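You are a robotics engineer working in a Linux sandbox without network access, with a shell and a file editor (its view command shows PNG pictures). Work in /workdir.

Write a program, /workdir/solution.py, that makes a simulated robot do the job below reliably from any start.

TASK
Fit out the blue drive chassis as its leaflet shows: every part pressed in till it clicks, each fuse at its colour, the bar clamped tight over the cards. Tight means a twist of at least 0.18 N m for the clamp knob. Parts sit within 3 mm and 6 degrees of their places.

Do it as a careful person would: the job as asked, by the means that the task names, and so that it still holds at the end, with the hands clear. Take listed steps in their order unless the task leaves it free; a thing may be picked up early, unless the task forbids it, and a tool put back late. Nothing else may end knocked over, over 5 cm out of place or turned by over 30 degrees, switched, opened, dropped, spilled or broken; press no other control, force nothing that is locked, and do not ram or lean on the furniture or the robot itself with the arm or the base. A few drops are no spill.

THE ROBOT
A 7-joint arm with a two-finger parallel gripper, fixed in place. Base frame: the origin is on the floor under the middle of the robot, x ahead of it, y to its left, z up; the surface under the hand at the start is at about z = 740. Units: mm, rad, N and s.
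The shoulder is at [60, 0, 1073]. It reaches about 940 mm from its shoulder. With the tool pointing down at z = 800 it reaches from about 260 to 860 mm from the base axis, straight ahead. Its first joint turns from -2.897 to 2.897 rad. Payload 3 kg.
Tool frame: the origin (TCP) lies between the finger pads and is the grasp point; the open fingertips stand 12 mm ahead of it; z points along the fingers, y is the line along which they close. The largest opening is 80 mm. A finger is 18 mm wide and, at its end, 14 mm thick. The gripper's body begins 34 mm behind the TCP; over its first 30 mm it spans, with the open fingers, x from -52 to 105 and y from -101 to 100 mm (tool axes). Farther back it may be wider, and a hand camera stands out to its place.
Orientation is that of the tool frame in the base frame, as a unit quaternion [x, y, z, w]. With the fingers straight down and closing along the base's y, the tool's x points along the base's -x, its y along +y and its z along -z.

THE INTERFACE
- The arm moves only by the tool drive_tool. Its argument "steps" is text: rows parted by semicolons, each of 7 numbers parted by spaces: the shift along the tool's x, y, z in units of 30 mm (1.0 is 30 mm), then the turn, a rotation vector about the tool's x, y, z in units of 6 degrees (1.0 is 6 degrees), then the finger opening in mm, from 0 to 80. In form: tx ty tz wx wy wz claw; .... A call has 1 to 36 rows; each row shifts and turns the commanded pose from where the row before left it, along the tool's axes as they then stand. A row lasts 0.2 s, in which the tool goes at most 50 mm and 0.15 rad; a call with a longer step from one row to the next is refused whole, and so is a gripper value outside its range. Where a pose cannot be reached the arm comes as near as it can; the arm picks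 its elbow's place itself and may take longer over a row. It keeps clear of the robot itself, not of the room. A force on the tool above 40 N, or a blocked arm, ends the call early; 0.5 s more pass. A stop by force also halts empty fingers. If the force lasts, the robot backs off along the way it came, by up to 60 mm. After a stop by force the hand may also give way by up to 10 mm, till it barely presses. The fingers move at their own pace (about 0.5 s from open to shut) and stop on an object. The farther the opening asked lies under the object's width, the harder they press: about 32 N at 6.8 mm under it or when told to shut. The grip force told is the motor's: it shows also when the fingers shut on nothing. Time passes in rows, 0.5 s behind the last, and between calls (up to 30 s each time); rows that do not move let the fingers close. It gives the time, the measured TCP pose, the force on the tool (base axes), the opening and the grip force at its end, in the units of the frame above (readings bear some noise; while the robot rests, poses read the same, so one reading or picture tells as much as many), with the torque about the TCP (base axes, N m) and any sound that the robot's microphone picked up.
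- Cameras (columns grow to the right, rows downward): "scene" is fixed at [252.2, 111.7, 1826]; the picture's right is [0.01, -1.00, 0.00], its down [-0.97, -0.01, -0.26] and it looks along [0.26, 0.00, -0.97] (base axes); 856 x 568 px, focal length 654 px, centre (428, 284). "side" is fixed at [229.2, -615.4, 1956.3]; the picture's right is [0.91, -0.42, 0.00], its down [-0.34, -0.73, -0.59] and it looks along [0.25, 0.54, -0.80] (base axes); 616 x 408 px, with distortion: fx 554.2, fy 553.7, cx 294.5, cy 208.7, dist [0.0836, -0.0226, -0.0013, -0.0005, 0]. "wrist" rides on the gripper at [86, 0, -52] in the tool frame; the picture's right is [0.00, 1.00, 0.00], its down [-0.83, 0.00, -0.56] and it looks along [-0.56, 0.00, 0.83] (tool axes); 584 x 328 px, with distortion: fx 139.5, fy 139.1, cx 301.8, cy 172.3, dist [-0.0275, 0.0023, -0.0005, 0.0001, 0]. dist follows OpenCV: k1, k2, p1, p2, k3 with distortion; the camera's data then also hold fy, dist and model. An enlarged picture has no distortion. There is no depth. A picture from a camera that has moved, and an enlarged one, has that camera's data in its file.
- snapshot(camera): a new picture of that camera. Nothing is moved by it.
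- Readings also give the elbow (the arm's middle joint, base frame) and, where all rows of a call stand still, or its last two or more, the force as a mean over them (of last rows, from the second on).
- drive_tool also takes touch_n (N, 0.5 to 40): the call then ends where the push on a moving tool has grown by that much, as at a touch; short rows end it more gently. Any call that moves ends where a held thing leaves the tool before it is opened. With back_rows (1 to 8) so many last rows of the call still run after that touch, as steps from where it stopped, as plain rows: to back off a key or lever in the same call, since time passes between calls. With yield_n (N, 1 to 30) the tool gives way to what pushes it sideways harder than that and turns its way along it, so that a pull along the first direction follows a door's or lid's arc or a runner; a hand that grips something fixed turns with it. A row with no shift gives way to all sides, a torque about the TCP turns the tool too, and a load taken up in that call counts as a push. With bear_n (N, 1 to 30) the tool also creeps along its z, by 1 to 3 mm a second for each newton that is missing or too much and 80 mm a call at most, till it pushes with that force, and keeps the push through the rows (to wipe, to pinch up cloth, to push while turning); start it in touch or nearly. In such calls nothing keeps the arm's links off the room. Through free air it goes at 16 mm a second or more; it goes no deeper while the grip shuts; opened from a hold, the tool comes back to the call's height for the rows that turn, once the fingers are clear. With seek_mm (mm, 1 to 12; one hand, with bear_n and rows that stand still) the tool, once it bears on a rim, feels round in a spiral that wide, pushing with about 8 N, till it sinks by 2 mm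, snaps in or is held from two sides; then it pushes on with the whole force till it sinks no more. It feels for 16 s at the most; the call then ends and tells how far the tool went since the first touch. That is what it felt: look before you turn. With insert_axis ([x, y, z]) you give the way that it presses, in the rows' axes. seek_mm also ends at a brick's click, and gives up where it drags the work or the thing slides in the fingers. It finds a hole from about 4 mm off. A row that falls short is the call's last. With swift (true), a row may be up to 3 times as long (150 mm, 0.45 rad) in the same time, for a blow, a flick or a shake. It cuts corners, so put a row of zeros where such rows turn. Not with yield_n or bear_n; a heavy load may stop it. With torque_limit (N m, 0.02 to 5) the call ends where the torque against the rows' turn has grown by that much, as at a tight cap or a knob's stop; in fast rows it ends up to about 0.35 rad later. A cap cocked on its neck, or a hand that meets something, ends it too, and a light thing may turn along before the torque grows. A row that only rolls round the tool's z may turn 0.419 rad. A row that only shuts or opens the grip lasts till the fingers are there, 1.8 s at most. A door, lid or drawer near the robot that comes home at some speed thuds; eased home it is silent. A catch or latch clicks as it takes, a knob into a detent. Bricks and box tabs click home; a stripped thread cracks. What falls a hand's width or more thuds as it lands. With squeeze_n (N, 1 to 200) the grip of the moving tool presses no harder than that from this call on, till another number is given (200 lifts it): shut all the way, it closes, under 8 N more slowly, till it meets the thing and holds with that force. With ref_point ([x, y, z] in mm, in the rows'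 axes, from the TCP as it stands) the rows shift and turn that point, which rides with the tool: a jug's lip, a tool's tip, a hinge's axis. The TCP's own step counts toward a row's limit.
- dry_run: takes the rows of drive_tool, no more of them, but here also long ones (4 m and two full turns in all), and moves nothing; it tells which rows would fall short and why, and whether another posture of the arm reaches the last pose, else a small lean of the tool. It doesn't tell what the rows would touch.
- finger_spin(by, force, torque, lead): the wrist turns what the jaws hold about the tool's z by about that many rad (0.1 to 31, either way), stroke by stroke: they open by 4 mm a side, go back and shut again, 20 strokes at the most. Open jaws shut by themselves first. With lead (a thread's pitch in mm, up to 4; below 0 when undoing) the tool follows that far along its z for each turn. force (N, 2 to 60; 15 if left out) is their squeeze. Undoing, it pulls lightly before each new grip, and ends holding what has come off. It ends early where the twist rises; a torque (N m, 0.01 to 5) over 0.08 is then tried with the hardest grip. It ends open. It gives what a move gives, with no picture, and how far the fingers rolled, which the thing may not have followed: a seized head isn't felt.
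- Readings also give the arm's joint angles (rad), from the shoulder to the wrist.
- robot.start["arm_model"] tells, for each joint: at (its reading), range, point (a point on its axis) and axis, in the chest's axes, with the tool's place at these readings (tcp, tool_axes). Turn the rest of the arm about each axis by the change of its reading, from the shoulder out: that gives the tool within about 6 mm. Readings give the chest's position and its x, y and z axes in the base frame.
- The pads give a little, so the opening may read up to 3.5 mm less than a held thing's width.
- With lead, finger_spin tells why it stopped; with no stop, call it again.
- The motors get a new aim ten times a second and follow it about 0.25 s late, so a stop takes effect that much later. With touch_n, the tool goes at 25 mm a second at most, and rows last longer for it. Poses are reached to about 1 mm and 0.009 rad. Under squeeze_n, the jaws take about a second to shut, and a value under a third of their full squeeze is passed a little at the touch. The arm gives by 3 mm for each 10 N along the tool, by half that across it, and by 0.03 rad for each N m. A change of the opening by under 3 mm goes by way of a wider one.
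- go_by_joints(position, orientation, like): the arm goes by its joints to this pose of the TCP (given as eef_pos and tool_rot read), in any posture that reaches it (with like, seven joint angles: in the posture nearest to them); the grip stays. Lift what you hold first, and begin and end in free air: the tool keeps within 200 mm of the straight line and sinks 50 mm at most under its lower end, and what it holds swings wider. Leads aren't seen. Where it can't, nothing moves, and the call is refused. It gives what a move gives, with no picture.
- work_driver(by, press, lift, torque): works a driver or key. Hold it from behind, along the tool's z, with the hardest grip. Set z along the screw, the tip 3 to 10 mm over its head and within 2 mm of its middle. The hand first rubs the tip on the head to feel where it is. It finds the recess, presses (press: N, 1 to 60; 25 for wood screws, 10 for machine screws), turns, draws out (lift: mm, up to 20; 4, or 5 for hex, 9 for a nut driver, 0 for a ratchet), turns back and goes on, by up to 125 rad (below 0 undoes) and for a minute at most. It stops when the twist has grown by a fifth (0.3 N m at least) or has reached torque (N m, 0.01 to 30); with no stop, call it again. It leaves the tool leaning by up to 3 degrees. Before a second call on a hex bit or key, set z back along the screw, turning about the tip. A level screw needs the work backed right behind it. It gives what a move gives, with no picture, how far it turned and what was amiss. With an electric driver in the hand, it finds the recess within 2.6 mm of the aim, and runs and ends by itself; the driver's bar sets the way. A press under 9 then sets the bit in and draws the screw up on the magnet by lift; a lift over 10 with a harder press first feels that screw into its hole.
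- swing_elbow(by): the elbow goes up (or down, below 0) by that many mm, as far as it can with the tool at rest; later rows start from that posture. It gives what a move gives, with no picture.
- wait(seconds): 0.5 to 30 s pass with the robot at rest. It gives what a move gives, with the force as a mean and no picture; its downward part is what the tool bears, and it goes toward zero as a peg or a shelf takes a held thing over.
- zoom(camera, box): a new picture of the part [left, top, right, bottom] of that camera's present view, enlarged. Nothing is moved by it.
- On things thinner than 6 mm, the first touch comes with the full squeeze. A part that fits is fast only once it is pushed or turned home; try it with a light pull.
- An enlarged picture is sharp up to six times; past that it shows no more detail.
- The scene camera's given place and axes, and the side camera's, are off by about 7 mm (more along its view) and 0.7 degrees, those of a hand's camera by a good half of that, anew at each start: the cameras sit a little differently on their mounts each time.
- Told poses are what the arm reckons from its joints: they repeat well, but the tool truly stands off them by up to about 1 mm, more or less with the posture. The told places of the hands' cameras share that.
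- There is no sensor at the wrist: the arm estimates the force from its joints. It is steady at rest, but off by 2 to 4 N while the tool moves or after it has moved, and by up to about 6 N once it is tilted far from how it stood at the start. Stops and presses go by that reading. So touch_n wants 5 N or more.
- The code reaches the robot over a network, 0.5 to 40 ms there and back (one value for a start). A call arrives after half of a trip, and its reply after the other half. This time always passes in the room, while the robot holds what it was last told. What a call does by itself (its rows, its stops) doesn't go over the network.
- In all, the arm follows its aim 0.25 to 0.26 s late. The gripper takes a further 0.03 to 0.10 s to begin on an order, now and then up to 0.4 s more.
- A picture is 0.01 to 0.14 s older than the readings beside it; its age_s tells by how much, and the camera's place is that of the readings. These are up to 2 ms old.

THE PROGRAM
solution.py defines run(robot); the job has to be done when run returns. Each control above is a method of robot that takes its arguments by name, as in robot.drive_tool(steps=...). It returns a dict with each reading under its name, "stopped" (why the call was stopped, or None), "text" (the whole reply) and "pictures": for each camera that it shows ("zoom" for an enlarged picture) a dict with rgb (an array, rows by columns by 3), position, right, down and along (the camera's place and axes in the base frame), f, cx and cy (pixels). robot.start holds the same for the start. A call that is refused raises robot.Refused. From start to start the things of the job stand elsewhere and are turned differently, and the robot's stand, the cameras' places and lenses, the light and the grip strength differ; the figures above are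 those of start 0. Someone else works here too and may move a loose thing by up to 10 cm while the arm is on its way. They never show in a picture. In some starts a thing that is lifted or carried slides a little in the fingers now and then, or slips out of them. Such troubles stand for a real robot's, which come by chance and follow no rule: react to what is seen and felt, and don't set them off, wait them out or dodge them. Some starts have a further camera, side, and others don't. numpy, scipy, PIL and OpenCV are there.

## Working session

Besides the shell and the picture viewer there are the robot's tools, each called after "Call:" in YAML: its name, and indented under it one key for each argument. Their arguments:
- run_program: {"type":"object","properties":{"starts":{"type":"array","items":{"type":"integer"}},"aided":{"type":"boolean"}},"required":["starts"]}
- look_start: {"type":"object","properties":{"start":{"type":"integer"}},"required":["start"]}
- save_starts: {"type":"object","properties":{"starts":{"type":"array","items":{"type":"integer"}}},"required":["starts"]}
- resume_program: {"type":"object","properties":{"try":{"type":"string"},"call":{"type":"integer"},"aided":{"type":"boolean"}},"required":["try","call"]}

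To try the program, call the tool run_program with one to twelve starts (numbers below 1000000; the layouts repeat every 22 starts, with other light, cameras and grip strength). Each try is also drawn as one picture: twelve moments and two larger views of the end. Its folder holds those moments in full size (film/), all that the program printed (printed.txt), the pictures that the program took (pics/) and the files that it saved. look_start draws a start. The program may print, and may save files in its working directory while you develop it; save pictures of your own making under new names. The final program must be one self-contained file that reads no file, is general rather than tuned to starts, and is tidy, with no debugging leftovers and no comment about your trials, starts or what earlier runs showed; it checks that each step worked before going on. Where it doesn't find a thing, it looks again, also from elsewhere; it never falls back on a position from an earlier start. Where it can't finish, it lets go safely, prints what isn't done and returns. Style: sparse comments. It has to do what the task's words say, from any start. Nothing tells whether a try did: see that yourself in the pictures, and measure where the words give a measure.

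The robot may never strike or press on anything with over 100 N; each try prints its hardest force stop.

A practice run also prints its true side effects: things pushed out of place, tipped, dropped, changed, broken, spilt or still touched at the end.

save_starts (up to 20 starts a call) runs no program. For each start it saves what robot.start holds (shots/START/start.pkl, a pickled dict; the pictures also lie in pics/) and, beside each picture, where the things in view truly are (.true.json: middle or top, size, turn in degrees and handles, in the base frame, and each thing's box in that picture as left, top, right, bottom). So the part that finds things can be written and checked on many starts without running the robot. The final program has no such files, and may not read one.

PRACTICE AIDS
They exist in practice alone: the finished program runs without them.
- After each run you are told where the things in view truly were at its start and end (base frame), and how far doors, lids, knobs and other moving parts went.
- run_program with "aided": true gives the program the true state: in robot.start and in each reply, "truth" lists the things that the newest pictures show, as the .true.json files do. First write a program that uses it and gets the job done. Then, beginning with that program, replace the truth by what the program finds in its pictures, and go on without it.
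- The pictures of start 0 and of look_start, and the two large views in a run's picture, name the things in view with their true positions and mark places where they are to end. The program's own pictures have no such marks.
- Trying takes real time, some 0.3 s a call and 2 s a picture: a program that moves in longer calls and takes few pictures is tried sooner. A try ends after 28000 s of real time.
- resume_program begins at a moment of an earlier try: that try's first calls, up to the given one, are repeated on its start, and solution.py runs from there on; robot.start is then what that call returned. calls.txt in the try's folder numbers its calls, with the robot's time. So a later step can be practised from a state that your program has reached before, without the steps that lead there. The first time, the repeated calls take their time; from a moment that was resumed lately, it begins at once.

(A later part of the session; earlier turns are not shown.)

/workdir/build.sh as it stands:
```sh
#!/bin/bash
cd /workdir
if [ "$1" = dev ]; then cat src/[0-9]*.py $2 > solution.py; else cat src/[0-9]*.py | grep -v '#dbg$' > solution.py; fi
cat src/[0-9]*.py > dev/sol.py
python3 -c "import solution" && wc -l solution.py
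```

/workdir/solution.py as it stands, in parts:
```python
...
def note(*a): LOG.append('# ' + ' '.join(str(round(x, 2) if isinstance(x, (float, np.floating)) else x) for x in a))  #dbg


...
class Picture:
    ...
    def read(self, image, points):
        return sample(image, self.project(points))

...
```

Call:
resume_program:
  try: "051_start114"
  call: 252

```text
start 114: the program ran to its end; ended at 600 s after 157 calls; force stops 0; side effects: none; picture: runs/056_start114/film.png
truly, at the start (base frame, mm): retaining bar middle [537.0, 170.0, 756.0], turned -94.0 degrees; main card middle [732.0, 389.0, 788.0], turned -119.0 degrees; axis card middle [760.0, 440.0, 788.0], turned -119.0 degrees; axis card middle [702.0, 335.0, 788.0], turned -119.0 degrees; axis card middle [745.0, 413.0, 788.0], turned -119.0 degrees; axis card middle [716.0, 361.0, 788.0], turned -119.0 degrees; yellow fuse middle [610.0, -140.0, 763.0], turned -90.0 degrees; green fuse middle [610.0, -186.0, 763.0], turned -90.0 degrees; orange fuse middle [550.0, -35.0, 744.0], turned 151.0 degrees; relay middle [587.0, -264.0, 758.0], turned 16.0 degrees; relay middle [486.0, -191.0, 758.0], turned -116.0 degrees; terminal block middle [768.0, -249.0, 754.0], turned 137.0 degrees; terminal block middle [742.0, -45.0, 755.0], turned 108.0 degrees; terminal block middle [646.0, -44.0, 754.0], turned -1.0 degrees; terminal block middle [449.0, 67.0, 754.0], turned -54.0 degrees; clamp knob middle [604.0, 442.0, 748.0], turned 80.0 degrees
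truly, at the end (base frame, mm): retaining bar middle [537.0, 170.0, 756.0], turned -94.0 degrees; main card middle [750.0, 190.0, 797.0], turned -90.0 degrees; axis card middle [750.0, 91.0, 797.0], turned -90.0 degrees; axis card middle [750.0, 123.0, 797.0], turned -90.0 degrees; axis card middle [750.0, 59.0, 798.0], turned -90.0 degrees; axis card middle [750.0, 155.0, 797.0], turned -90.0 degrees; yellow fuse middle [610.0, -140.0, 763.0], turned -90.0 degrees; green fuse middle [610.0, -186.0, 763.0], turned -90.0 degrees; orange fuse middle [550.0, -35.0, 744.0], turned 151.0 degrees; relay middle [587.0, -264.0, 758.0], turned 16.0 degrees; relay middle [486.0, -191.0, 758.0], turned -116.0 degrees; terminal block middle [768.0, -249.0, 754.0], turned 137.0 degrees; terminal block middle [742.0, -45.0, 755.0], turned 108.0 degrees; terminal block middle [646.0, -44.0, 754.0], turned -1.0 degrees; terminal block middle [449.0, 67.0, 754.0], turned -54.0 degrees; clamp knob middle [604.0, 442.0, 748.0], turned 80.0 degrees
# found axis card [ 52.87 314.98  80.42] up [0.   0.05 1.  ] yaw -28.96 merit 0.78
# found axis card [ 85.34 186.98   8.68] up [-0.02  0.93 -0.37] yaw 58.0 merit 0.76
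# plan axis card [ 52.87 314.98  80.42] cost 4.42 home True tilt 15.29 opening 23.8 [-0.14  0.   -0.9 ]
# DONE axis card 11.86
# drag axis card [ 85.34 186.98   8.68] (np.float64(29.99999999999997), array([-11.97,  32.89,   0.  ]))
# found axis card [ 76.11 212.93   8.49] up [-0.    0.92 -0.4 ] yaw 59.24 merit 0.76
# plan axis card [ 76.11 212.93   8.49] cost 37.62 home False tilt 21.6 opening 46.0 [ 0.    7.78 -8.44]
# found axis card [-218.52  282.46   10.61] up [ 0.  1. -0.] yaw 1.5 merit 0.87
# plan axis card [-218.52  282.46   10.61] cost 15.95 home False tilt 40.2 opening 52.0 [ 0.    6.13 -4.01]
# found axis card [ 46.41 332.79  80.18] up [0.   0.05 1.  ] yaw 149.12 merit 0.79
# plan axis card [ 46.41 332.79  80.18] cost 7.72 home True tilt 12.21 opening 52.0 [ 0.    1.81 -2.39]
# DONE axis card 24.78
```

```bash
cd /workdir; ls -la runs/051_start113 | head -20; ls runs/051_start113/pics | head -6; cat runs/051_start113/pics/$(ls runs/051_start113/pics | grep zoom.json | head -1) | head -c 900; ./build.sh; python3 -m pyflakes solution.py 2>/dev/null; awk 'length>130' solution.py | wc -l; grep -c "note(" solution.py; cp -r src dev/src_056
```

```text
total 2124
drwxr-xr-x  4 agent agent    4096 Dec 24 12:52 .
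drwxr-xr-x 97 agent agent    4096 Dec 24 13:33 ..
-rw-r--r--  1 agent agent   21265 Jan  1  1970 calls.txt
drwxr-xr-x  2 agent agent    4096 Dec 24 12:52 film
-rw-r--r--  1 agent agent 1385996 Jan  1  1970 film.png
-rw-r--r--  1 agent agent  165169 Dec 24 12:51 log.txt
drwxr-xr-x  2 agent agent   12288 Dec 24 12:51 pics
-rw-r--r--  1 agent agent      41 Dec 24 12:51 printed.txt
-rw-r--r--  1 agent agent  131985 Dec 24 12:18 solution.py
-rw-r--r--  1 agent agent  426383 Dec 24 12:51 state.pkl
000_scene.json
000_scene.png
000_side.json
000_side.png
000_wrist.json
000_wrist.png
{"position": [516.1, 75.8, 1070.3], "right": [0.0017, 1.0, 0.0007], "down": [0.8276, -0.0018, 0.5613], "along": [0.5613, -0.0004, -0.8276], "f": 338.2, "cx": 293.3, "cy": 198.0, "age_s": 0.046}2647 solution.py
0
0
```

```bash
cd /workdir; ./build.sh dev
```

```text
2692 solution.py
```

Call:
run_program:
  starts: [111,115,116,117]

```text
start 111: the program ran to its end; ended at 1316 s after 852 calls; force stops 0; side effects: none; picture: runs/057_start111/film.png
truly, at the start (base frame, mm): retaining bar middle [596.0, -185.0, 756.0], turned -132.0 degrees; main card middle [845.0, -144.0, 788.0], turned -113.0 degrees; axis card middle [868.0, -92.0, 788.0], turned -113.0 degrees; axis card middle [820.0, -202.0, 788.0], turned -113.0 degrees; axis card middle [856.0, -119.0, 788.0], turned -113.0 degrees; axis card middle [832.0, -174.0, 788.0], turned -113.0 degrees; yellow fuse middle [518.0, -435.0, 746.0], turned 44.0 degrees; green fuse middle [393.0, -500.0, 763.0], turned -139.0 degrees; orange fuse middle [479.0, -212.0, 744.0], turned 129.0 degrees; relay middle [380.0, -340.0, 758.0], turned 122.0 degrees; relay middle [347.0, -448.0, 758.0], turned 54.0 degrees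; terminal block middle [438.0, -289.0, 754.0], turned 56.0 degrees; terminal block middle [493.0, -138.0, 754.0], turned 44.0 degrees; terminal block middle [307.0, -355.0, 754.0], turned -59.0 degrees; terminal block middle [291.0, -516.0, 754.0], turned -110.0 degrees; clamp knob middle [735.0, -85.0, 748.0], turned -1.0 degrees
truly, at the end (base frame, mm): retaining bar middle [689.0, -372.0, 844.0], turned -135.0 degrees; main card middle [735.0, -326.0, 797.0], turned -135.0 degrees; axis card middle [711.0, -351.0, 797.0], turned -136.0 degrees; axis card middle [643.0, -418.0, 797.0], turned -135.0 degrees; axis card middle [688.0, -373.0, 797.0], turned -135.0 degrees; axis card middle [666.0, -396.0, 798.0], turned -135.0 degrees; yellow fuse middle [709.0, -214.0, 770.0], turned -135.0 degrees; green fuse middle [690.0, -233.0, 769.0], turned 45.0 degrees; orange fuse middle [671.0, -252.0, 770.0], turned 45.0 degrees; relay middle [612.0, -311.0, 771.0], turned 45.0 degrees; relay middle [644.0, -279.0, 771.0], turned -135.0 degrees; terminal block middle [586.0, -336.0, 768.0], turned -135.0 degrees; terminal block middle [567.0, -355.0, 768.0], turned -135.0 degrees; terminal block middle [548.0, -374.0, 768.0], turned -135.0 degrees; terminal block middle [529.0, -393.0, 768.0], turned -135.0 degrees; clamp knob middle [610.0, -450.0, 856.0], turned -142.0 degrees
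At 453 s the green fuse is no longer where it was.
The chassis is fitted out.
cpu 72 MB 990

start 115: the program ran to its end; ended at 1882 s after 1208 calls; force stops 0; side effects: none; picture: runs/057_start115/film.png
truly, at the start (base frame, mm): retaining bar middle [563.0, 292.0, 756.0], turned -90.0 degrees; main card middle [632.0, 551.0, 788.0], turned -120.0 degrees; axis card middle [661.0, 600.0, 788.0], turned -120.0 degrees; axis card middle [601.0, 496.0, 788.0], turned -120.0 degrees; axis card middle [646.0, 574.0, 788.0], turned -120.0 degrees; axis card middle [616.0, 522.0, 788.0], turned -120.0 degrees; yellow fuse middle [610.0, 10.0, 763.0], turned -90.0 degrees; green fuse middle [481.0, 96.0, 744.0], turned -134.0 degrees; orange fuse middle [643.0, 103.0, 744.0], turned 10.0 degrees; relay middle [861.0, -95.0, 758.0], turned 117.0 degrees; relay middle [751.0, -89.0, 758.0], turned 124.0 degrees; terminal block middle [469.0, 176.0, 754.0], turned 110.0 degrees; terminal block middle [844.0, 21.0, 754.0], turned -122.0 degrees; terminal block middle [424.0, 33.0, 754.0], turned 158.0 degrees; terminal block middle [472.0, 17.0, 754.0], turned -174.0 degrees; clamp knob middle [466.0, 382.0, 748.0], turned -134.0 degrees
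truly, at the end (base frame, mm): retaining bar middle [751.0, 274.0, 844.0], turned -90.0 degrees; main card middle [751.0, 340.0, 797.0], turned -90.0 degrees; axis card middle [750.0, 209.0, 797.0], turned -90.0 degrees; axis card middle [750.0, 305.0, 798.0], turned -90.0 degrees; axis card middle [750.0, 241.0, 797.0], turned -90.0 degrees; axis card middle [750.0, 273.0, 798.0], turned -90.0 degrees; yellow fuse middle [652.0, 400.0, 770.0], turned 90.0 degrees; green fuse middle [653.0, 373.0, 770.0], turned 90.0 degrees; orange fuse middle [653.0, 346.0, 770.0], turned 90.0 degrees; relay middle [653.0, 308.0, 772.0], turned 90.0 degrees; relay middle [652.0, 264.0, 772.0], turned 90.0 degrees; terminal block middle [652.0, 200.0, 768.0], turned -90.0 degrees; terminal block middle [652.0, 146.0, 768.0], turned -90.0 degrees; terminal block middle [652.0, 227.0, 768.0], turned 90.0 degrees; terminal block middle [652.0, 173.0, 768.0], turned 90.0 degrees; clamp knob middle [750.0, 387.0, 856.0], turned 45.0 degrees
The chassis is fitted out.
cpu 87 MB 989

start 116: the program ran to its end; ended at 1277 s after 856 calls; force stops 0; side effects: none; picture: runs/057_start116/film.png
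truly, at the start (base frame, mm): retaining bar middle [571.0, 87.0, 756.0], turned -91.0 degrees; main card middle [575.0, 326.0, 788.0], turned -68.0 degrees; axis card middle [554.0, 379.0, 788.0], turned -68.0 degrees; axis card middle [599.0, 268.0, 788.0], turned -68.0 degrees; axis card middle [565.0, 351.0, 788.0], turned -68.0 degrees; axis card middle [588.0, 296.0, 788.0], turned -68.0 degrees; yellow fuse middle [619.0, -196.0, 763.0], turned -94.0 degrees; green fuse middle [682.0, -314.0, 744.0], turned -5.0 degrees; orange fuse middle [622.0, -150.0, 763.0], turned -94.0 degrees; relay middle [877.0, -183.0, 758.0], turned -169.0 degrees; relay middle [482.0, -20.0, 758.0], turned -161.0 degrees; terminal block middle [850.0, -242.0, 754.0], turned -168.0 degrees; terminal block middle [509.0, -183.0, 754.0], turned -7.0 degrees; terminal block middle [434.0, -41.0, 754.0], turned 161.0 degrees; terminal block middle [575.0, -86.0, 754.0], turned -89.0 degrees; clamp knob middle [815.0, 366.0, 748.0], turned 98.0 degrees
truly, at the end (base frame, mm): retaining bar middle [750.0, 76.0, 844.0], turned -90.0 degrees; main card middle [750.0, 139.0, 798.0], turned -91.0 degrees; axis card middle [750.0, 41.0, 797.0], turned -90.0 degrees; axis card middle [751.0, 73.0, 798.0], turned -90.0 degrees; axis card middle [750.0, 9.0, 797.0], turned -90.0 degrees; axis card middle [751.0, 105.0, 798.0], turned -90.0 degrees; yellow fuse middle [653.0, 200.0, 770.0], turned -90.0 degrees; green fuse middle [653.0, 173.0, 769.0], turned 90.0 degrees; orange fuse middle [651.0, 146.0, 769.0], turned 90.0 degrees; relay middle [652.0, 64.0, 772.0], turned 90.0 degrees; relay middle [653.0, 108.0, 772.0], turned -90.0 degrees; terminal block middle [652.0, -54.0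, 768.0], turned -90.0 degrees; terminal block middle [652.0, -27.0, 768.0], turned -90.0 degrees; terminal block middle [652.0, 0.0, 768.0], turned 90.0 degrees; terminal block middle [652.0, 27.0, 768.0], turned 89.0 degrees; clamp knob middle [750.0, -37.0, 856.0], turned 49.0 degrees
At 344 s the green fuse is no longer where it was.
At 559 s the relay slipped out of the fingers.
At 1037 s the fingers did not get hold of the knob.
The chassis is fitted out.
cpu 83 MB 895

start 117: the program ran to its end; ended at 1443 s after 958 calls; force stops 0; side effects: none; picture: runs/057_start117/film.png
truly, at the start (base frame, mm): retaining bar middle [556.0, 43.0, 756.0], turned -95.0 degrees; main card middle [616.0, 337.0, 788.0], turned -87.0 degrees; axis card middle [613.0, 394.0, 788.0], turned -87.0 degrees; axis card middle [619.0, 275.0, 788.0], turned -87.0 degrees; axis card middle [615.0, 365.0, 788.0], turned -87.0 degrees; axis card middle [618.0, 305.0, 788.0], turned -87.0 degrees; yellow fuse middle [610.0, -190.0, 763.0], turned -90.0 degrees; green fuse middle [640.0, -236.0, 764.0], turned -98.0 degrees; orange fuse middle [641.0, -99.0, 744.0], turned 31.0 degrees; relay middle [843.0, -237.0, 758.0], turned 164.0 degrees; relay middle [580.0, -306.0, 758.0], turned 31.0 degrees; terminal block middle [455.0, 32.0, 754.0], turned -88.0 degrees; terminal block middle [537.0, -119.0, 754.0], turned 145.0 degrees; terminal block middle [495.0, -138.0, 754.0], turned 149.0 degrees; terminal block middle [465.0, -27.0, 754.0], turned 177.0 degrees; clamp knob middle [783.0, 308.0, 748.0], turned 73.0 degrees
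truly, at the end (base frame, mm): retaining bar middle [750.0, 75.0, 844.0], turned -90.0 degrees; main card middle [750.0, 140.0, 797.0], turned -90.0 degrees; axis card middle [751.0, 105.0, 797.0], turned -90.0 degrees; axis card middle [751.0, 9.0, 797.0], turned -90.0 degrees; axis card middle [750.0, 73.0, 797.0], turned -90.0 degrees; axis card middle [751.0, 41.0, 797.0], turned -90.0 degrees; yellow fuse middle [653.0, 200.0, 770.0], turned -90.0 degrees; green fuse middle [652.0, 173.0, 770.0], turned -90.0 degrees; orange fuse middle [653.0, 146.0, 769.0], turned 90.0 degrees; relay middle [653.0, 64.0, 772.0], turned -90.0 degrees; relay middle [653.0, 109.0, 772.0], turned 90.0 degrees; terminal block middle [652.0, 27.0, 768.0], turned -90.0 degrees; terminal block middle [652.0, -54.0, 768.0], turned -90.0 degrees; terminal block middle [652.0, 0.0, 768.0], turned -91.0 degrees; terminal block middle [652.0, -27.0, 768.0], turned -89.0 degrees; clamp knob middle [750.0, 187.0, 856.0], turned 87.0 degrees
At 498 s the green fuse did not come free.
At 540 s the green fuse did not sit in the fingers as expected.
At 603 s the orange fuse is no longer where it was.
The chassis is fitted out.
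cpu 90 MB 885
```

```bash
cd /workdir; ls runs/057_start111/film; python3 - <<'E'
import cv2,numpy as np,glob
rows=[]
for n in (111,115,116,117):
    im=cv2.imread(f'runs/057_start{n}/film.png'); print(im.shape)
E
```

```text
00_0s.png
01_36s.png
02_90s.png
03_144s.png
04_211s.png
05_295s.png
06_467s.png
07_640s.png
08_791s.png
09_931s.png
10_1145s.png
11_1316s.png
(1000, 1280, 3)
(1000, 1280, 3)
(1000, 1280, 3)
(1000, 1280, 3)
```

View /workdir/runs/057_start117/film.png

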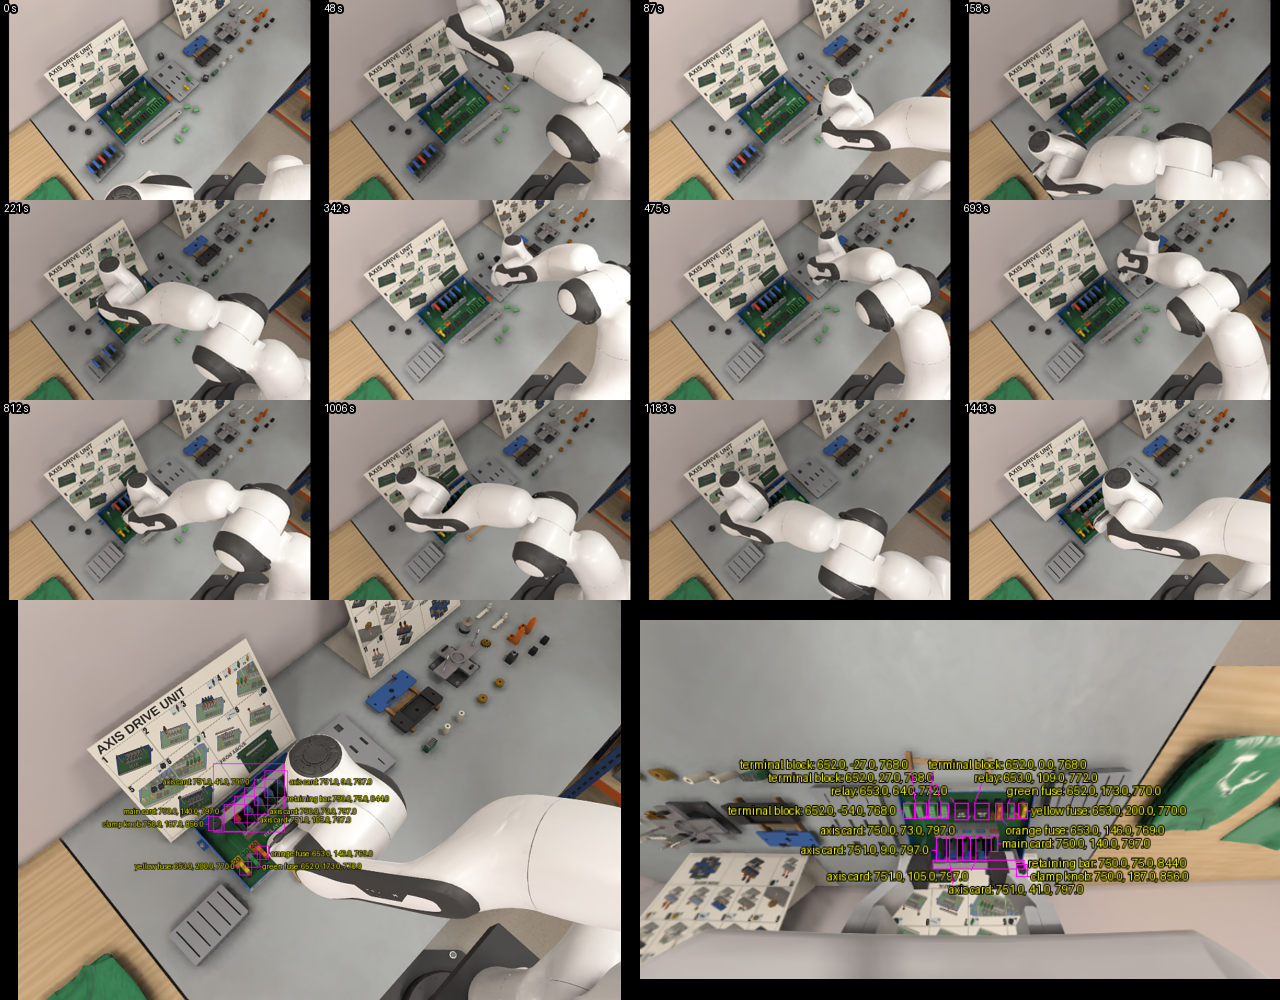

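```bash
cd /workdir && ls && ls -d runs/* 2>/dev/null | tail -8; ./build.sh && wc -l solution.py && grep -n "#dbg\|pickle\|open(" solution.py | head; python3 -c "import ast;ast.parse(open('solution.py').read());print('ok')"
```

```text
build.sh
dev
grid.py
mont.py
pics
runs
shots
solution.py
src
start0
zm.sh
runs/053_start114
runs/054_start114
runs/055_start114
runs/056_start114
runs/057_start111
runs/057_start115
runs/057_start116
runs/057_start117
2647 solution.py
2647 solution.py
ok
```

```bash
cd /workdir && ls runs/057_start111 runs/057_start115 && cat runs/057_start111/printed.txt | tail -5; sed -n 1,400p src/90_job.py
```

```text
runs/057_start111:
calls.txt
film
film.png
log.txt
pics
printed.txt
solution.py
state.pkl

runs/057_start115:
calls.txt
film
film.png
log.txt
pics
printed.txt
solution.py
state.pkl
At 453 s the green fuse is no longer where it was.
The chassis is fitted out.
cpu 72 MB 990
# ---------------------------------------------------------------- the job

class Job:
    PATIENCE = 18

    def __init__(self, robot):
        self.cell = Cell(robot)
        self.arm, self.scene = self.cell.arm, self.cell.scene
        self.finder, self.planner, self.hand = Finder(self.cell), Planner(self.cell), Hand(self.cell)
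        self.done, self.shunned, self.caught, self.wary = {}, [], [], True
        self.tray_home = None

    def to_do(self, kinds):
        return [i for i, (kind, _) in enumerate(SEATS) if kind in kinds and i not in self.done]

    def choose(self, kind, seat):
        """The plan for the next part to take, and that part; it may be one that is in the way."""
        loose = [part for part in self.scene.loose() if not any(
            wanted is part.kind and other is not seat and sits_in(wanted, part.T, other) for wanted, other in SEATS)]
        blocking = [part for part in loose
                    if min(solid.outside(apply(part.T, part.kind.skin)).min() for solid in kind.shape.placed(seat)) < 2]
        parts = blocking or sorted((part for part in loose if part.kind is kind), key=lambda part: lean(part.T))
        best = None
        for turns, part in product(((0,), TURNS), parts):
            if best is None or best[0].cost > (3 if turns == (0,) else 46):
                plan = self.planner.plan(part, seat if part.kind is kind else None, turns, self.shunned)
                best = (plan, part) if plan and (best is None or plan.cost < best[0].cost) else best
        for part, other in product(parts, loose):
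            if best is None and other not in parts and norm(other.middle - part.middle) < 110:
                plan = self.planner.plan(other, None, (0,), self.shunned)
                best = plan and (plan, other)
        return best

    def fetch(self, part, plan):
        """Takes a part. The first time that it looks other than expected, it is set down to be examined anew."""
        note("plan", part.kind.name, part.middle, "cost", plan.cost, "home", plan.home, "tilt", steepness(plan.pick), "opening", plan.opening, plan.grasp[:3, 3])  #dbg
        self.shunned.append(plan.pick)
        handy = self.planner.hazard(self.scene.ground(part), plan.pick[None], np.array([plan.span + 3]))[0][0] < 1
        self.hand.take(part, plan)
        clarity = self.hand.lift(part)
        if clarity is None:
            self.loosen(part)
            raise Trouble(f"the {part.kind.name} did not come free")
        if clarity < .47 and self.wary:
            self.wary, part.merit = False, 0
            if handy:
                self.hand.set_down(part, self.hand.way_back(part))
            raise Trouble(f"the {part.kind.name} did not sit in the fingers as expected")
        self.shunned.pop()

    def draw_out(self, kind, seat):
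        """Drags a part that cannot be gripped to a better place; tells whether there was a way to."""
        for part in self.scene.loose(kind) if kind is not BAR else []:
            move = self.planner.drag(part, seat)
            note("drag", part.kind.name, part.middle, move and (steepness(move[0]), move[1]))  #dbg
            if move:
                self.hand.drag(part, *move)
                return True
        return False

    def loosen(self, part):
        """Works a fuse whose blades are caught in the tray into a slot, or over. Gives it up if it does not yield."""
        kind, bumps, spots = part.kind, self.arm.bumps, []
        self.caught += [kind] * 3
        while kind in FUSES and self.scene.in_tray(part, 1) and self.caught.count(kind) < self.PATIENCE:
            self.finder.find_holder_again("tray")
            self.finder.find_again(part)
            part, tray = next(iter(self.scene.loose(kind)), None), self.scene.place_of("tray")
            if part is None or lean(part.T) > 80 or abs(part.solids[0].corners[:, 2].min() - TRAY_TOP) > 4:
                return
            note("REL", untwist(inv(tray) @ part.T) * (1, 1, 1, 57, 57, 57), lean(part.T))  #dbg
            spots.append(apply(inv(tray), part.T[:3, 3]))
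            past = apply(inv(tray), part.middle)[0] - SLOT_X
            if len(spots) > 1 and lean(part.T) < 4 and abs(past) < 2.5:
                return
            idle = sum(norm(spot - spots[-1]) < 1.8 for spot in spots[:-1])
            if idle > 1 or norm((tray - self.tray_home)[:2, 3]) > 42:
                self.caught += [kind] * self.PATIENCE
                return
            if lean(part.T) < 20 and past > 2.5 and not idle:
                self.hand.slide_along(part)
            else:
                self.hand.tip_over(part)
            self.caught.append(kind)
            self.scene.doubt(part)
            self.arm.bumps, part.merit = bumps, 0

    def deliver(self, part, seat):
        """Carries the held part to its seat, or to a rest, and lets go; tells whether it went into the seat."""
        pushes = 0
        for attempt in range(6):
            plan = self.planner.place(part, seat, Grasps(part.grasp[None], np.array([self.arm.width + .6]), np.zeros(1)))
            place = plan.place if plan else self.hand.way_back(part)
            note("deliver", plan and plan.cost, plan and plan.home, place[:3, 3], lean(place), steepness(place @ part.grasp))  #dbg
            self.cell.travel(self.hand.hover(part, place))
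            picture, _, change = self.hand.inspect(part)
            if change > 3 and attempt < 4:
                continue
            place = self.corrected(place, picture, part)
            if not (plan and plan.home):
                self.hand.set_down(part, place)
                return False
            if self.hand.push_in(part, place):
                self.hand.let_go()
                return True
            self.arm.nudge((part.kind.sink + 5) * Z, 8)
            pushes += 1
            if pushes == 2:
                break
        part.merit = 0
        raise Trouble(f"the {part.kind.name} did not go in")

    def corrected(self, place, picture, held):
        """A place on a fixture, as the picture has that fixture; this also takes out the arm's error in this posture."""
        foot = place[:3, 3] * (1, 1, 0) + 6 * Z
        for name, (shape, T) in self.scene.fixtures.items():
            if shape in (CHASSIS, TRAY, RACK) and any(solid.outside(foot) < 0 for solid in shape.placed(T)):
                mark, found = self.scene.sight_fixture(name, picture, held)
                note(name, untwist(inv(T) @ found) * (1, 1, 1, 57, 57, 57), mark)  #dbg
                if mark > .3:
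                    if shape is not CHASSIS and norm((found - T)[:2, 3]) > 2:
                        self.scene.fixtures[name] = (shape, T @ twist(untwist(inv(T) @ found) * (1, 1, 0, 0, 0, 1)))
                    return found @ inv(T) @ place
                self.scene.moved |= {name} & set(HOLDERS)
        return place

    def fasten(self, part, seat):
        """Makes a part fast that sits in its seat; tells whether that worked."""
        if part.kind is BAR:
            return (part.T - seat)[2, 3] < 2.5
        if part.kind is KNOB:
            tight = self.hand.tighten(seat, *self.planner.stroke(part, seat))
            return tight and self.hand.sees_at(part, seat, 1.5)
        return self.hand.press(seat) and (self.arm.snapped or self.hand.sees_at(part, seat, 2))

    def recover(self):
        """After a trouble, sets a held part down, or notes a lost one as such."""
        for _ in range(2):
            with suppress(Trouble):
                if self.cell.holds():
                    self.deliver(self.cell.load, None)
        with suppress(Trouble):
            if self.cell.holds():
                self.hand.feel_down(-self.arm.aim[2, 3] * Z, 8)
                self.hand.let_go()
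        if self.cell.load is not None:
            T = self.arm.tool @ inv(self.cell.load.grasp)
            fall = apply(T, self.cell.load.kind.shape.corners)[:, 2].min() - self.scene.ground().under(T[:3, 3])
            self.hand.release(shift(z=-max(fall, 0)) @ T)

    def fill(self, kind, seat):
        """Gets a part of the kind into the seat and makes it fast; returns it, or None."""
        self.wary, stuck = True, False
        for _ in range(14):
            if self.arm.bumps > 3:
                raise Trouble("the arm keeps meeting something that it has not seen")
            if self.caught.count(kind) >= self.PATIENCE:
                break
            if self.arm.reading["time_s"] > 2700: raise RuntimeError("too long")  #dbg
            try:
                self.finder.refresh(kind, seat)
                part = next((part for part in self.scene.loose(kind) if sits_in(kind, part.T, seat)), None)
                if part is None or stuck and kind is not KNOB:
                    plan, part = self.choose(kind, seat) or (None, None)
                    if part is None:
                        if self.draw_out(kind, seat):
                            continue
                        return None
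                    self.fetch(part, plan)
                    stuck = False
                    if not self.deliver(part, seat if part.kind is kind else None):
                        continue
                    if kind in CLICKING and self.arm.snapped:
                        return part
                    if kind not in CLICKING and not self.hand.sees_at(part, seat, 2.5 if kind is BAR else 10):
                        continue
                    part.T = seat
                stuck = True
                self.scene.doubt(part)
                if self.fasten(part, seat):
                    return part
            except (Trouble, ValueError) as trouble:
                if not isinstance(trouble, Trouble): traceback.print_exc()  #dbg
                print(f"At {self.arm.reading['time_s']:.0f} s {trouble}.")
                note("TROUBLE", trouble)  #dbg
                self.recover()
        return None

    def complete(self, i):
        part = self.fill(*SEATS[i])
        if part:
            part.T, part.fitted, part.doubted = SEATS[i][1], True, False
            self.done[i] = part
            note("DONE", part.kind.name, time.process_time())  #dbg

    def mend(self):
        """After a part was heard to pop out, presses all of them home again."""
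        self.arm.popped = False
        for i, part in list(self.done.items()):
            with suppress(Trouble):
                if part.kind in CLICKING and (part.kind not in CARDS or self.to_do([BAR])) and not self.hand.press(part.T):
                    self.done.pop(i).fitted = False
                    self.scene.doubt(part)
                    self.complete(i)

    def work(self):
        self.cell.find_chassis()
        self.finder.take_stock()
        self.tray_home = self.scene.place_of("tray")
        for stage, needs in ((CLICKING, []), ([BAR], CARDS), ([KNOB], [BAR])):
            for i in 2 * self.to_do(stage):
                if i not in self.done and not self.to_do(needs):
                    self.complete(i)
                for _ in range(3):
                    if self.arm.popped:
                        self.mend()

    def withdraw(self):
        self.recover()
        with suppress(Trouble):
            self.cell.travel(shift(-170, 0, 260) @ DOWN)


def run(robot):
    job = Job(robot)
    try:
        job.work()
    except Exception as trouble:
        traceback.print_exc()  #dbg
        print(f"Stopped: {trouble}.")
    job.withdraw()
    left = ", ".join(SEATS[i][0].name for i in job.to_do(CLICKING + [BAR, KNOB]))
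    print(f"Not fitted: {left}." if left else "The chassis is fitted out.")
    pickle.dump(dict(frame=job.arm.frame, lens=job.arm.lens, mount=job.arm.mount, shots=SHOTS, inhand=INHAND, clutter=job.scene.clutter[::4, ::4], fix={k: v[1] for k, v in job.scene.fixtures.items()}, parts=[(p.kind.name, p.T, p.merit) for p in job.scene.parts]), open("state.pkl", "wb"))  #dbg
    print("cpu", round(time.process_time()), "MB", resource.getrusage(0).ru_maxrss // 1000)  #dbg
    open("log.txt", "w").write("\n".join(LOG))  #dbg
```

```bash
cd /workdir && head -40 solution.py && grep -n '#\|"""' solution.py | cut -c1-170 | sed -n 1,220p; python3 -m pyflakes solution.py 2>&1 | head
```

```text
"""Fits out the drive chassis: cards, fuses, relays, terminal blocks, bar and knobs.

Lengths are in mm. Poses are 4x4 matrices in the chassis frame (origin on the table under
its middle, x to its back, y to its left). A part's origin is the middle of its top face.
"""
from contextlib import suppress
from dataclasses import dataclass
from functools import cached_property, lru_cache, partial
from itertools import islice, product, takewhile

import cv2
import numpy as np
from scipy import ndimage
from scipy.spatial.transform import Rotation

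X, Y, Z = np.eye(3)
inv = np.linalg.inv
norm = np.linalg.norm


class Trouble(Exception):
    """A step did not work out."""


# ---------------------------------------------------------------- geometry

def pose(R, p):
    R = np.asarray(R, float)
    T = np.zeros(R.shape[:-2] + (4, 4))
    T[..., :3, :3], T[..., :3, 3], T[..., 3, 3] = R, p, 1
    return T


def shift(x=0., y=0., z=0.):
    return pose(np.eye(3), (x, y, z))


def twist(v):
    v = np.asarray(v, float)
    return pose(Rotation.from_rotvec(v[..., 3:]).as_matrix(), v[..., :3])
1:"""Fits out the drive chassis: cards, fuses, relays, terminal blocks, bar and knobs.
5:"""
22:    """A step did not work out."""
25:# ---------------------------------------------------------------- geometry
62:    """The shortest rotation vector from direction a to direction b."""
97:    """A convex prism: normals @ p <= offsets. The corners are two rings, low then high."""
110:        """Points all over the surface, edges included."""
124:    """For each ray, the multiple of its length at which it first enters a solid."""
141:    """Convex solids together with the edges and marks that a camera sees of them."""
197:        """Points on the edges that face the eye, and their directions."""
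210:# ---------------------------------------------------------------- the kit and the hand
291:    """The two plates of the neighbouring kit, on their frame."""
390:# ---------------------------------------------------------------- pictures
396:    """One picture, with its camera's pose (x right, y down, z along the view)."""
430:        """Pixels per mm at the point."""
445:        """Hue, saturation and brightness, with the table as the measure of grey."""
456:        """How surely (0 to 1) each pixel has one of the colours."""
469:        """Edge strength across each expected edge, in half pixels from -reach to reach."""
501:    """The shape's edge points in view, with their pixels and their normals in the picture."""
515:    """How far each edge lies off, and how that changes with the shape's and the camera's pose."""
532:    """The change that fits the edges best, given how far from the prior the pose already is."""
542:    """Refines a pose on the edges in the pictures; spread is its doubt in mm and rad, in its own axes.
545:    """
561:    """For each edge point in view, how well (0 to 1) the picture bears it out."""
576:    """Shifts a pose on the level, by up to reach, to where its edges fit best."""
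591:    """Slides a template, turned to each yaw, over features that were read at a grid of points."""
615:    """The chassis by its colours: a blue rim round a green board with warm labels."""
624:    """How far to the tool's side the fingers appear, by their mirror symmetry."""
636:    """Fits the chassis frame and the hand camera's mounting error to pictures of the chassis.
640:    """
660:# ---------------------------------------------------------------- kinds of parts
663:    """The rotation that brings a direction of a part to the top."""
670:    """Size is that of the body, which the fingers may hold; sink is how deep it enters a holder.
673:    """
695:        """A few samples of the coloured edges, for the coarse search."""
704:        """Ways to stand, lie or lean on the level, with the body's middle over the origin."""
722:        """The turns about the body's middle that leave its outline much the same."""
731:        """Points on the body's faces, their normals, and whether they lie on print or holes."""
769:    """A part at pose T; while it is held, grasp is the tool's pose in its frame."""
795:    """Whether a part at this pose is in the seat, standing no prouder than that."""
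802:# ---------------------------------------------------------------- finding things
812:    """Edges that the pictures agree on at a level grid of points, as doubled directions."""
824:    """The place of a flat thing, by the edges of its top."""
843:    """Round a point of a picture: how well each pixel suits an outline, an inner edge or the inside."""
868:    """The poses near a point that suit the pictures best: some upright, some lying, some leaning."""
897:        # A card is large enough to lie propped up at any height.
917:    """Whether the body fills much the same space in both poses."""
924:    """Above zero where print and holes show as expected, below it where the faces look wrong."""
945:    """The part fitted from a near pose. Its merit is about 0.8 if it is right, and under 0.4 if not."""
952:    """The best pose for a part of this kind near the point, and its lead over the lookalikes."""
966:    """How well one close picture bears a pose out. The edges across it count most, as they tell the height."""
977:    """A held part's merit and pose: as the grasp has it, unless the picture clearly shows otherwise."""
998:    """For each pixel, the distance along the view to the nearest solid."""
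1006:    """At each point, the mean of the images over the pictures that see it, and how many do."""
1016:    """The colour's mask, weakened where the chassis itself or what is fitted there accounts for it."""
1031:    """Part-sized patches of a colour that the pictures agree on, as (strength, point), the best first."""
1053:    """Heights of what is neither bare table nor one of the solids; the earlier ones where it is not shown."""
1075:# ---------------------------------------------------------------- free room
1081:    """The function's results for many poses, a few at a time to spare memory."""
1086:    """A height map of what stands on the table, one cell to the mm, with widened copies."""
1126:        """For each pose, the widest margin that the skin's points keep; -1 where they touch."""
1145:        """A finer check of one pose, which does not miss thin things such as the studs."""
1171:# ---------------------------------------------------------------- the arm
1174:    """The arm's joints, to foresee what it can reach and where its links will be."""
1190:        """How much reach the arm has to spare, at best, in poses in the base frame."""
1204:        """Rough joint angles for a pose in the base frame."""
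1210:        """About how many degrees to turn from start to target, so that the last joint keeps off its stops."""
1215:        """Joint angles for a pose in the base frame, or None; with no joints given, elbow up."""
1233:        """Centres and radii of spheres round the wrist and the forearm."""
1240:    """A tool pose as its swing away from straight down and its yaw in degrees."""
1246:    """Poses from A (left out) to B, a row apart at the most, turning the way round that is nearest to about."""
1256:    """Drives the robot in the chassis frame and keeps track of the commanded pose."""
1297:        """Goes through the poses, one row each, and tells why it stopped early, if it did."""
1320:        """How far the tool is from a pose; a degree counts as a mm."""
1325:        """In free air, draws the reckoned command towards the measured pose, allowing for friction."""
1335:        """Takes up the usual posture for the present pose; the arm is less exact in its mirror image."""
1355:        """Brings a point of the tool exactly to its place, against the joints' friction."""
1367:        """An enlarged picture of the hand camera, round a point."""
1379:# ---------------------------------------------------------------- what is known of the table
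1390:    """Fixtures, parts and clutter. Until they have been seen, generous bounds stand for them."""
1406:        """Notes that a part may have moved, which puts the pictures out of date."""
1414:        """The solids that may hide something at the point."""
1425:        """The levels at which a part near the point may rest."""
1436:        """Whether a part reaches down so far into the tray."""
1441:        """How deep a part's body, or the whole of it, would reach into something else."""
1446:        """For each eye, the share of a small disc round the point that it sees."""
1452:        """The closest pictures that show a point from different sides."""
1463:        """Places a fixture near the best of the guesses, if the pictures bear that out."""
1485:        """How well a close picture, taken with a part in the hand, shows a fixture near one of the guesses, and where."""
1497:        """Whether the tray shows better hanging from a part that was lifted out of it than lying on the table."""
1505:        """The rack's rough place, by its row of card handles."""
1517:        """Points at which a part of this colour may lie, the likeliest first."""
1534:# ---------------------------------------------------------------- getting about and looking
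1537:    """The arm in its surroundings: safe ways and good views."""
1545:        """Joint angles at which the arm reaches the pose with its palm and links clear, or None."""
1563:        """Clear ways to the target, the lowest and straightest first: the rows up, and the rest."""
1578:        """Goes to the target, by way of free air if the shoulder has to be turned back."""
1586:        """Rises, crosses clear of everything and comes down to the target."""
1630:        """Tool poses from which the hand camera sees the point, the best first."""
1649:        """A picture of the point, from another side than the earlier eyes."""
1658:        """Close pictures of a point from several sides; takes those that are missing."""
1669:        """Finds the chassis and calibrates the hand camera on it."""
1700:# ---------------------------------------------------------------- keeping track of the parts
1703:    """Keeps the scene's list of parts true."""
1735:        """Finds the cards, which lean a little in their slots, and the rack by them."""
1764:        """Adds a part that stands about where it was thought to."""
1770:        """The part that best explains close pictures of a point."""
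1787:        """Examines the spots of the right colours until no part of these kinds is missing."""
1812:        """Looks again at the parts in doubt, in the seat for lost ones, and all over if none of the kind is at hand."""
1843:        """Looks for a part where it was last known, then round about."""
1863:# ---------------------------------------------------------------- choosing grasps and places
1872:    """Tool poses in a part's frame, the width that each must span, and the risk in each."""
1881:        """The indices of a few of the best grasps from each direction."""
1895:    """Holds on the faces of the board, for a fallen card whose handle is out of reach."""
1904:    """All the ways to have both pads on the body and nothing else against the hand."""
1932:    """How wide the fingers have to be to pass the body."""
1942:    """The way up and out of a grasp, between the pads."""
1948:    """Place is the part's pose where it is let go; pick is the tool's pose where it is taken."""
1960:    """Finds the safest way to a seat: straight there, or by way of a rest for a better grasp."""
1967:        """For each tool pose, the risk of touching something or falling short, and the fingers' spare room."""
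1988:        """Empty places that keep a part upright, as poses of its body's bottom."""
1999:        """Poses in which to set a part down for another grasp, and what each costs."""
2008:            # Left leaning on any of its edges, a card falls flat.
2022:        """Whether the hand would have room for the steep grasp that stands the part up from this pose."""
2028:        """The best of the grasps with the best of the places, if they cost less than the bound."""
2052:        """The best way into the seat; its cost is counted from that of the ideal grasp."""
2062:        """The best of the grasps, and where to let go with it."""
2074:        """The hold on a knob at the start of a stroke, as upright as reach allows, and the stroke's angle."""
2089:        """The best poses in which the shut fingers' lowest edge or corner rests on a part's top."""
2100:        """For a part that cannot be gripped: a touch on its top, and the way to draw it to where it can."""
2122:        """How to take a part and where to let it go. The closing fingers may level it, or turn it by these angles."""
2127:            # Set fully upright, a fuse that has sunk into a pocket would be wedged there.
2156:# ---------------------------------------------------------------- handling parts
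2159:    """Takes a part, keeps an eye on how it sits in the fingers, and makes it fast."""
2166:        """Moves till something is met, and tells how much of the way is left."""
2177:        """The part as a picture from just above shows it; raises if it is no longer there."""
2220:        """Lifts a part just taken and tells how clearly it then shows in the fingers; None if it does not come free."""
2235:        """Presses lightly on a part with shut fingers and draws it along."""
2249:        """Squeezes a fuse that is stuck in the tray towards the slots, with one finger outside the tray's end."""
2270:        """Tips a fuse on the tray over its bottom edge. The fingertips roll on the tray and so hold that down."""
2291:        """Measures how the part sits in the fingers. Returns the picture, how clear it is, and the change."""
2305:        """Notes that the held part is now loose, at about this pose."""
2311:        """Opens the fingers and draws them off the part."""
2319:        """The pose in which the held part goes back to where it was taken."""
2324:        """Lowers a part and lets go. An upright one goes along its own axis and feels sideways for its pocket."""
2344:        """A tool pose over the place, in which the held part and the fingers are clear."""
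2349:        """Lowers the part into its seat as far as the fingers can take it; tells whether it went in."""
2370:        """Whether a picture from here shows the part in its seat, within this range of heights."""
2379:        """Presses on a part's top with shut fingers till it clicks; tells whether it is then at its level."""
2392:        """Turns a knob down its stud in strokes; tells whether it ended tight.
2396:        """
2425:# ---------------------------------------------------------------- the job
2441:        """The plan for the next part to take, and that part; it may be one that is in the way."""
2459:        """Takes a part. The first time that it looks other than expected, it is set down to be examined anew."""
2475:        """Drags a part that cannot be gripped to a better place; tells whether there was a way to."""
2484:        """Works a fuse whose blades are caught in the tray into a slot, or over. Gives it up if it does not yield."""
2510:        """Carries the held part to its seat, or to a rest, and lets go; tells whether it went into the seat."""
2534:        """A place on a fixture, as the picture has that fixture; this also takes out the arm's error in this posture."""
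2547:        """Makes a part fast that sits in its seat; tells whether that worked."""
2556:        """After a trouble, sets a held part down, or notes a lost one as such."""
2571:        """Gets a part of the kind into the seat and makes it fast; returns it, or None."""
2612:        """After a part was heard to pop out, presses all of them home again."""
python3.13: No module named pyflakes
```

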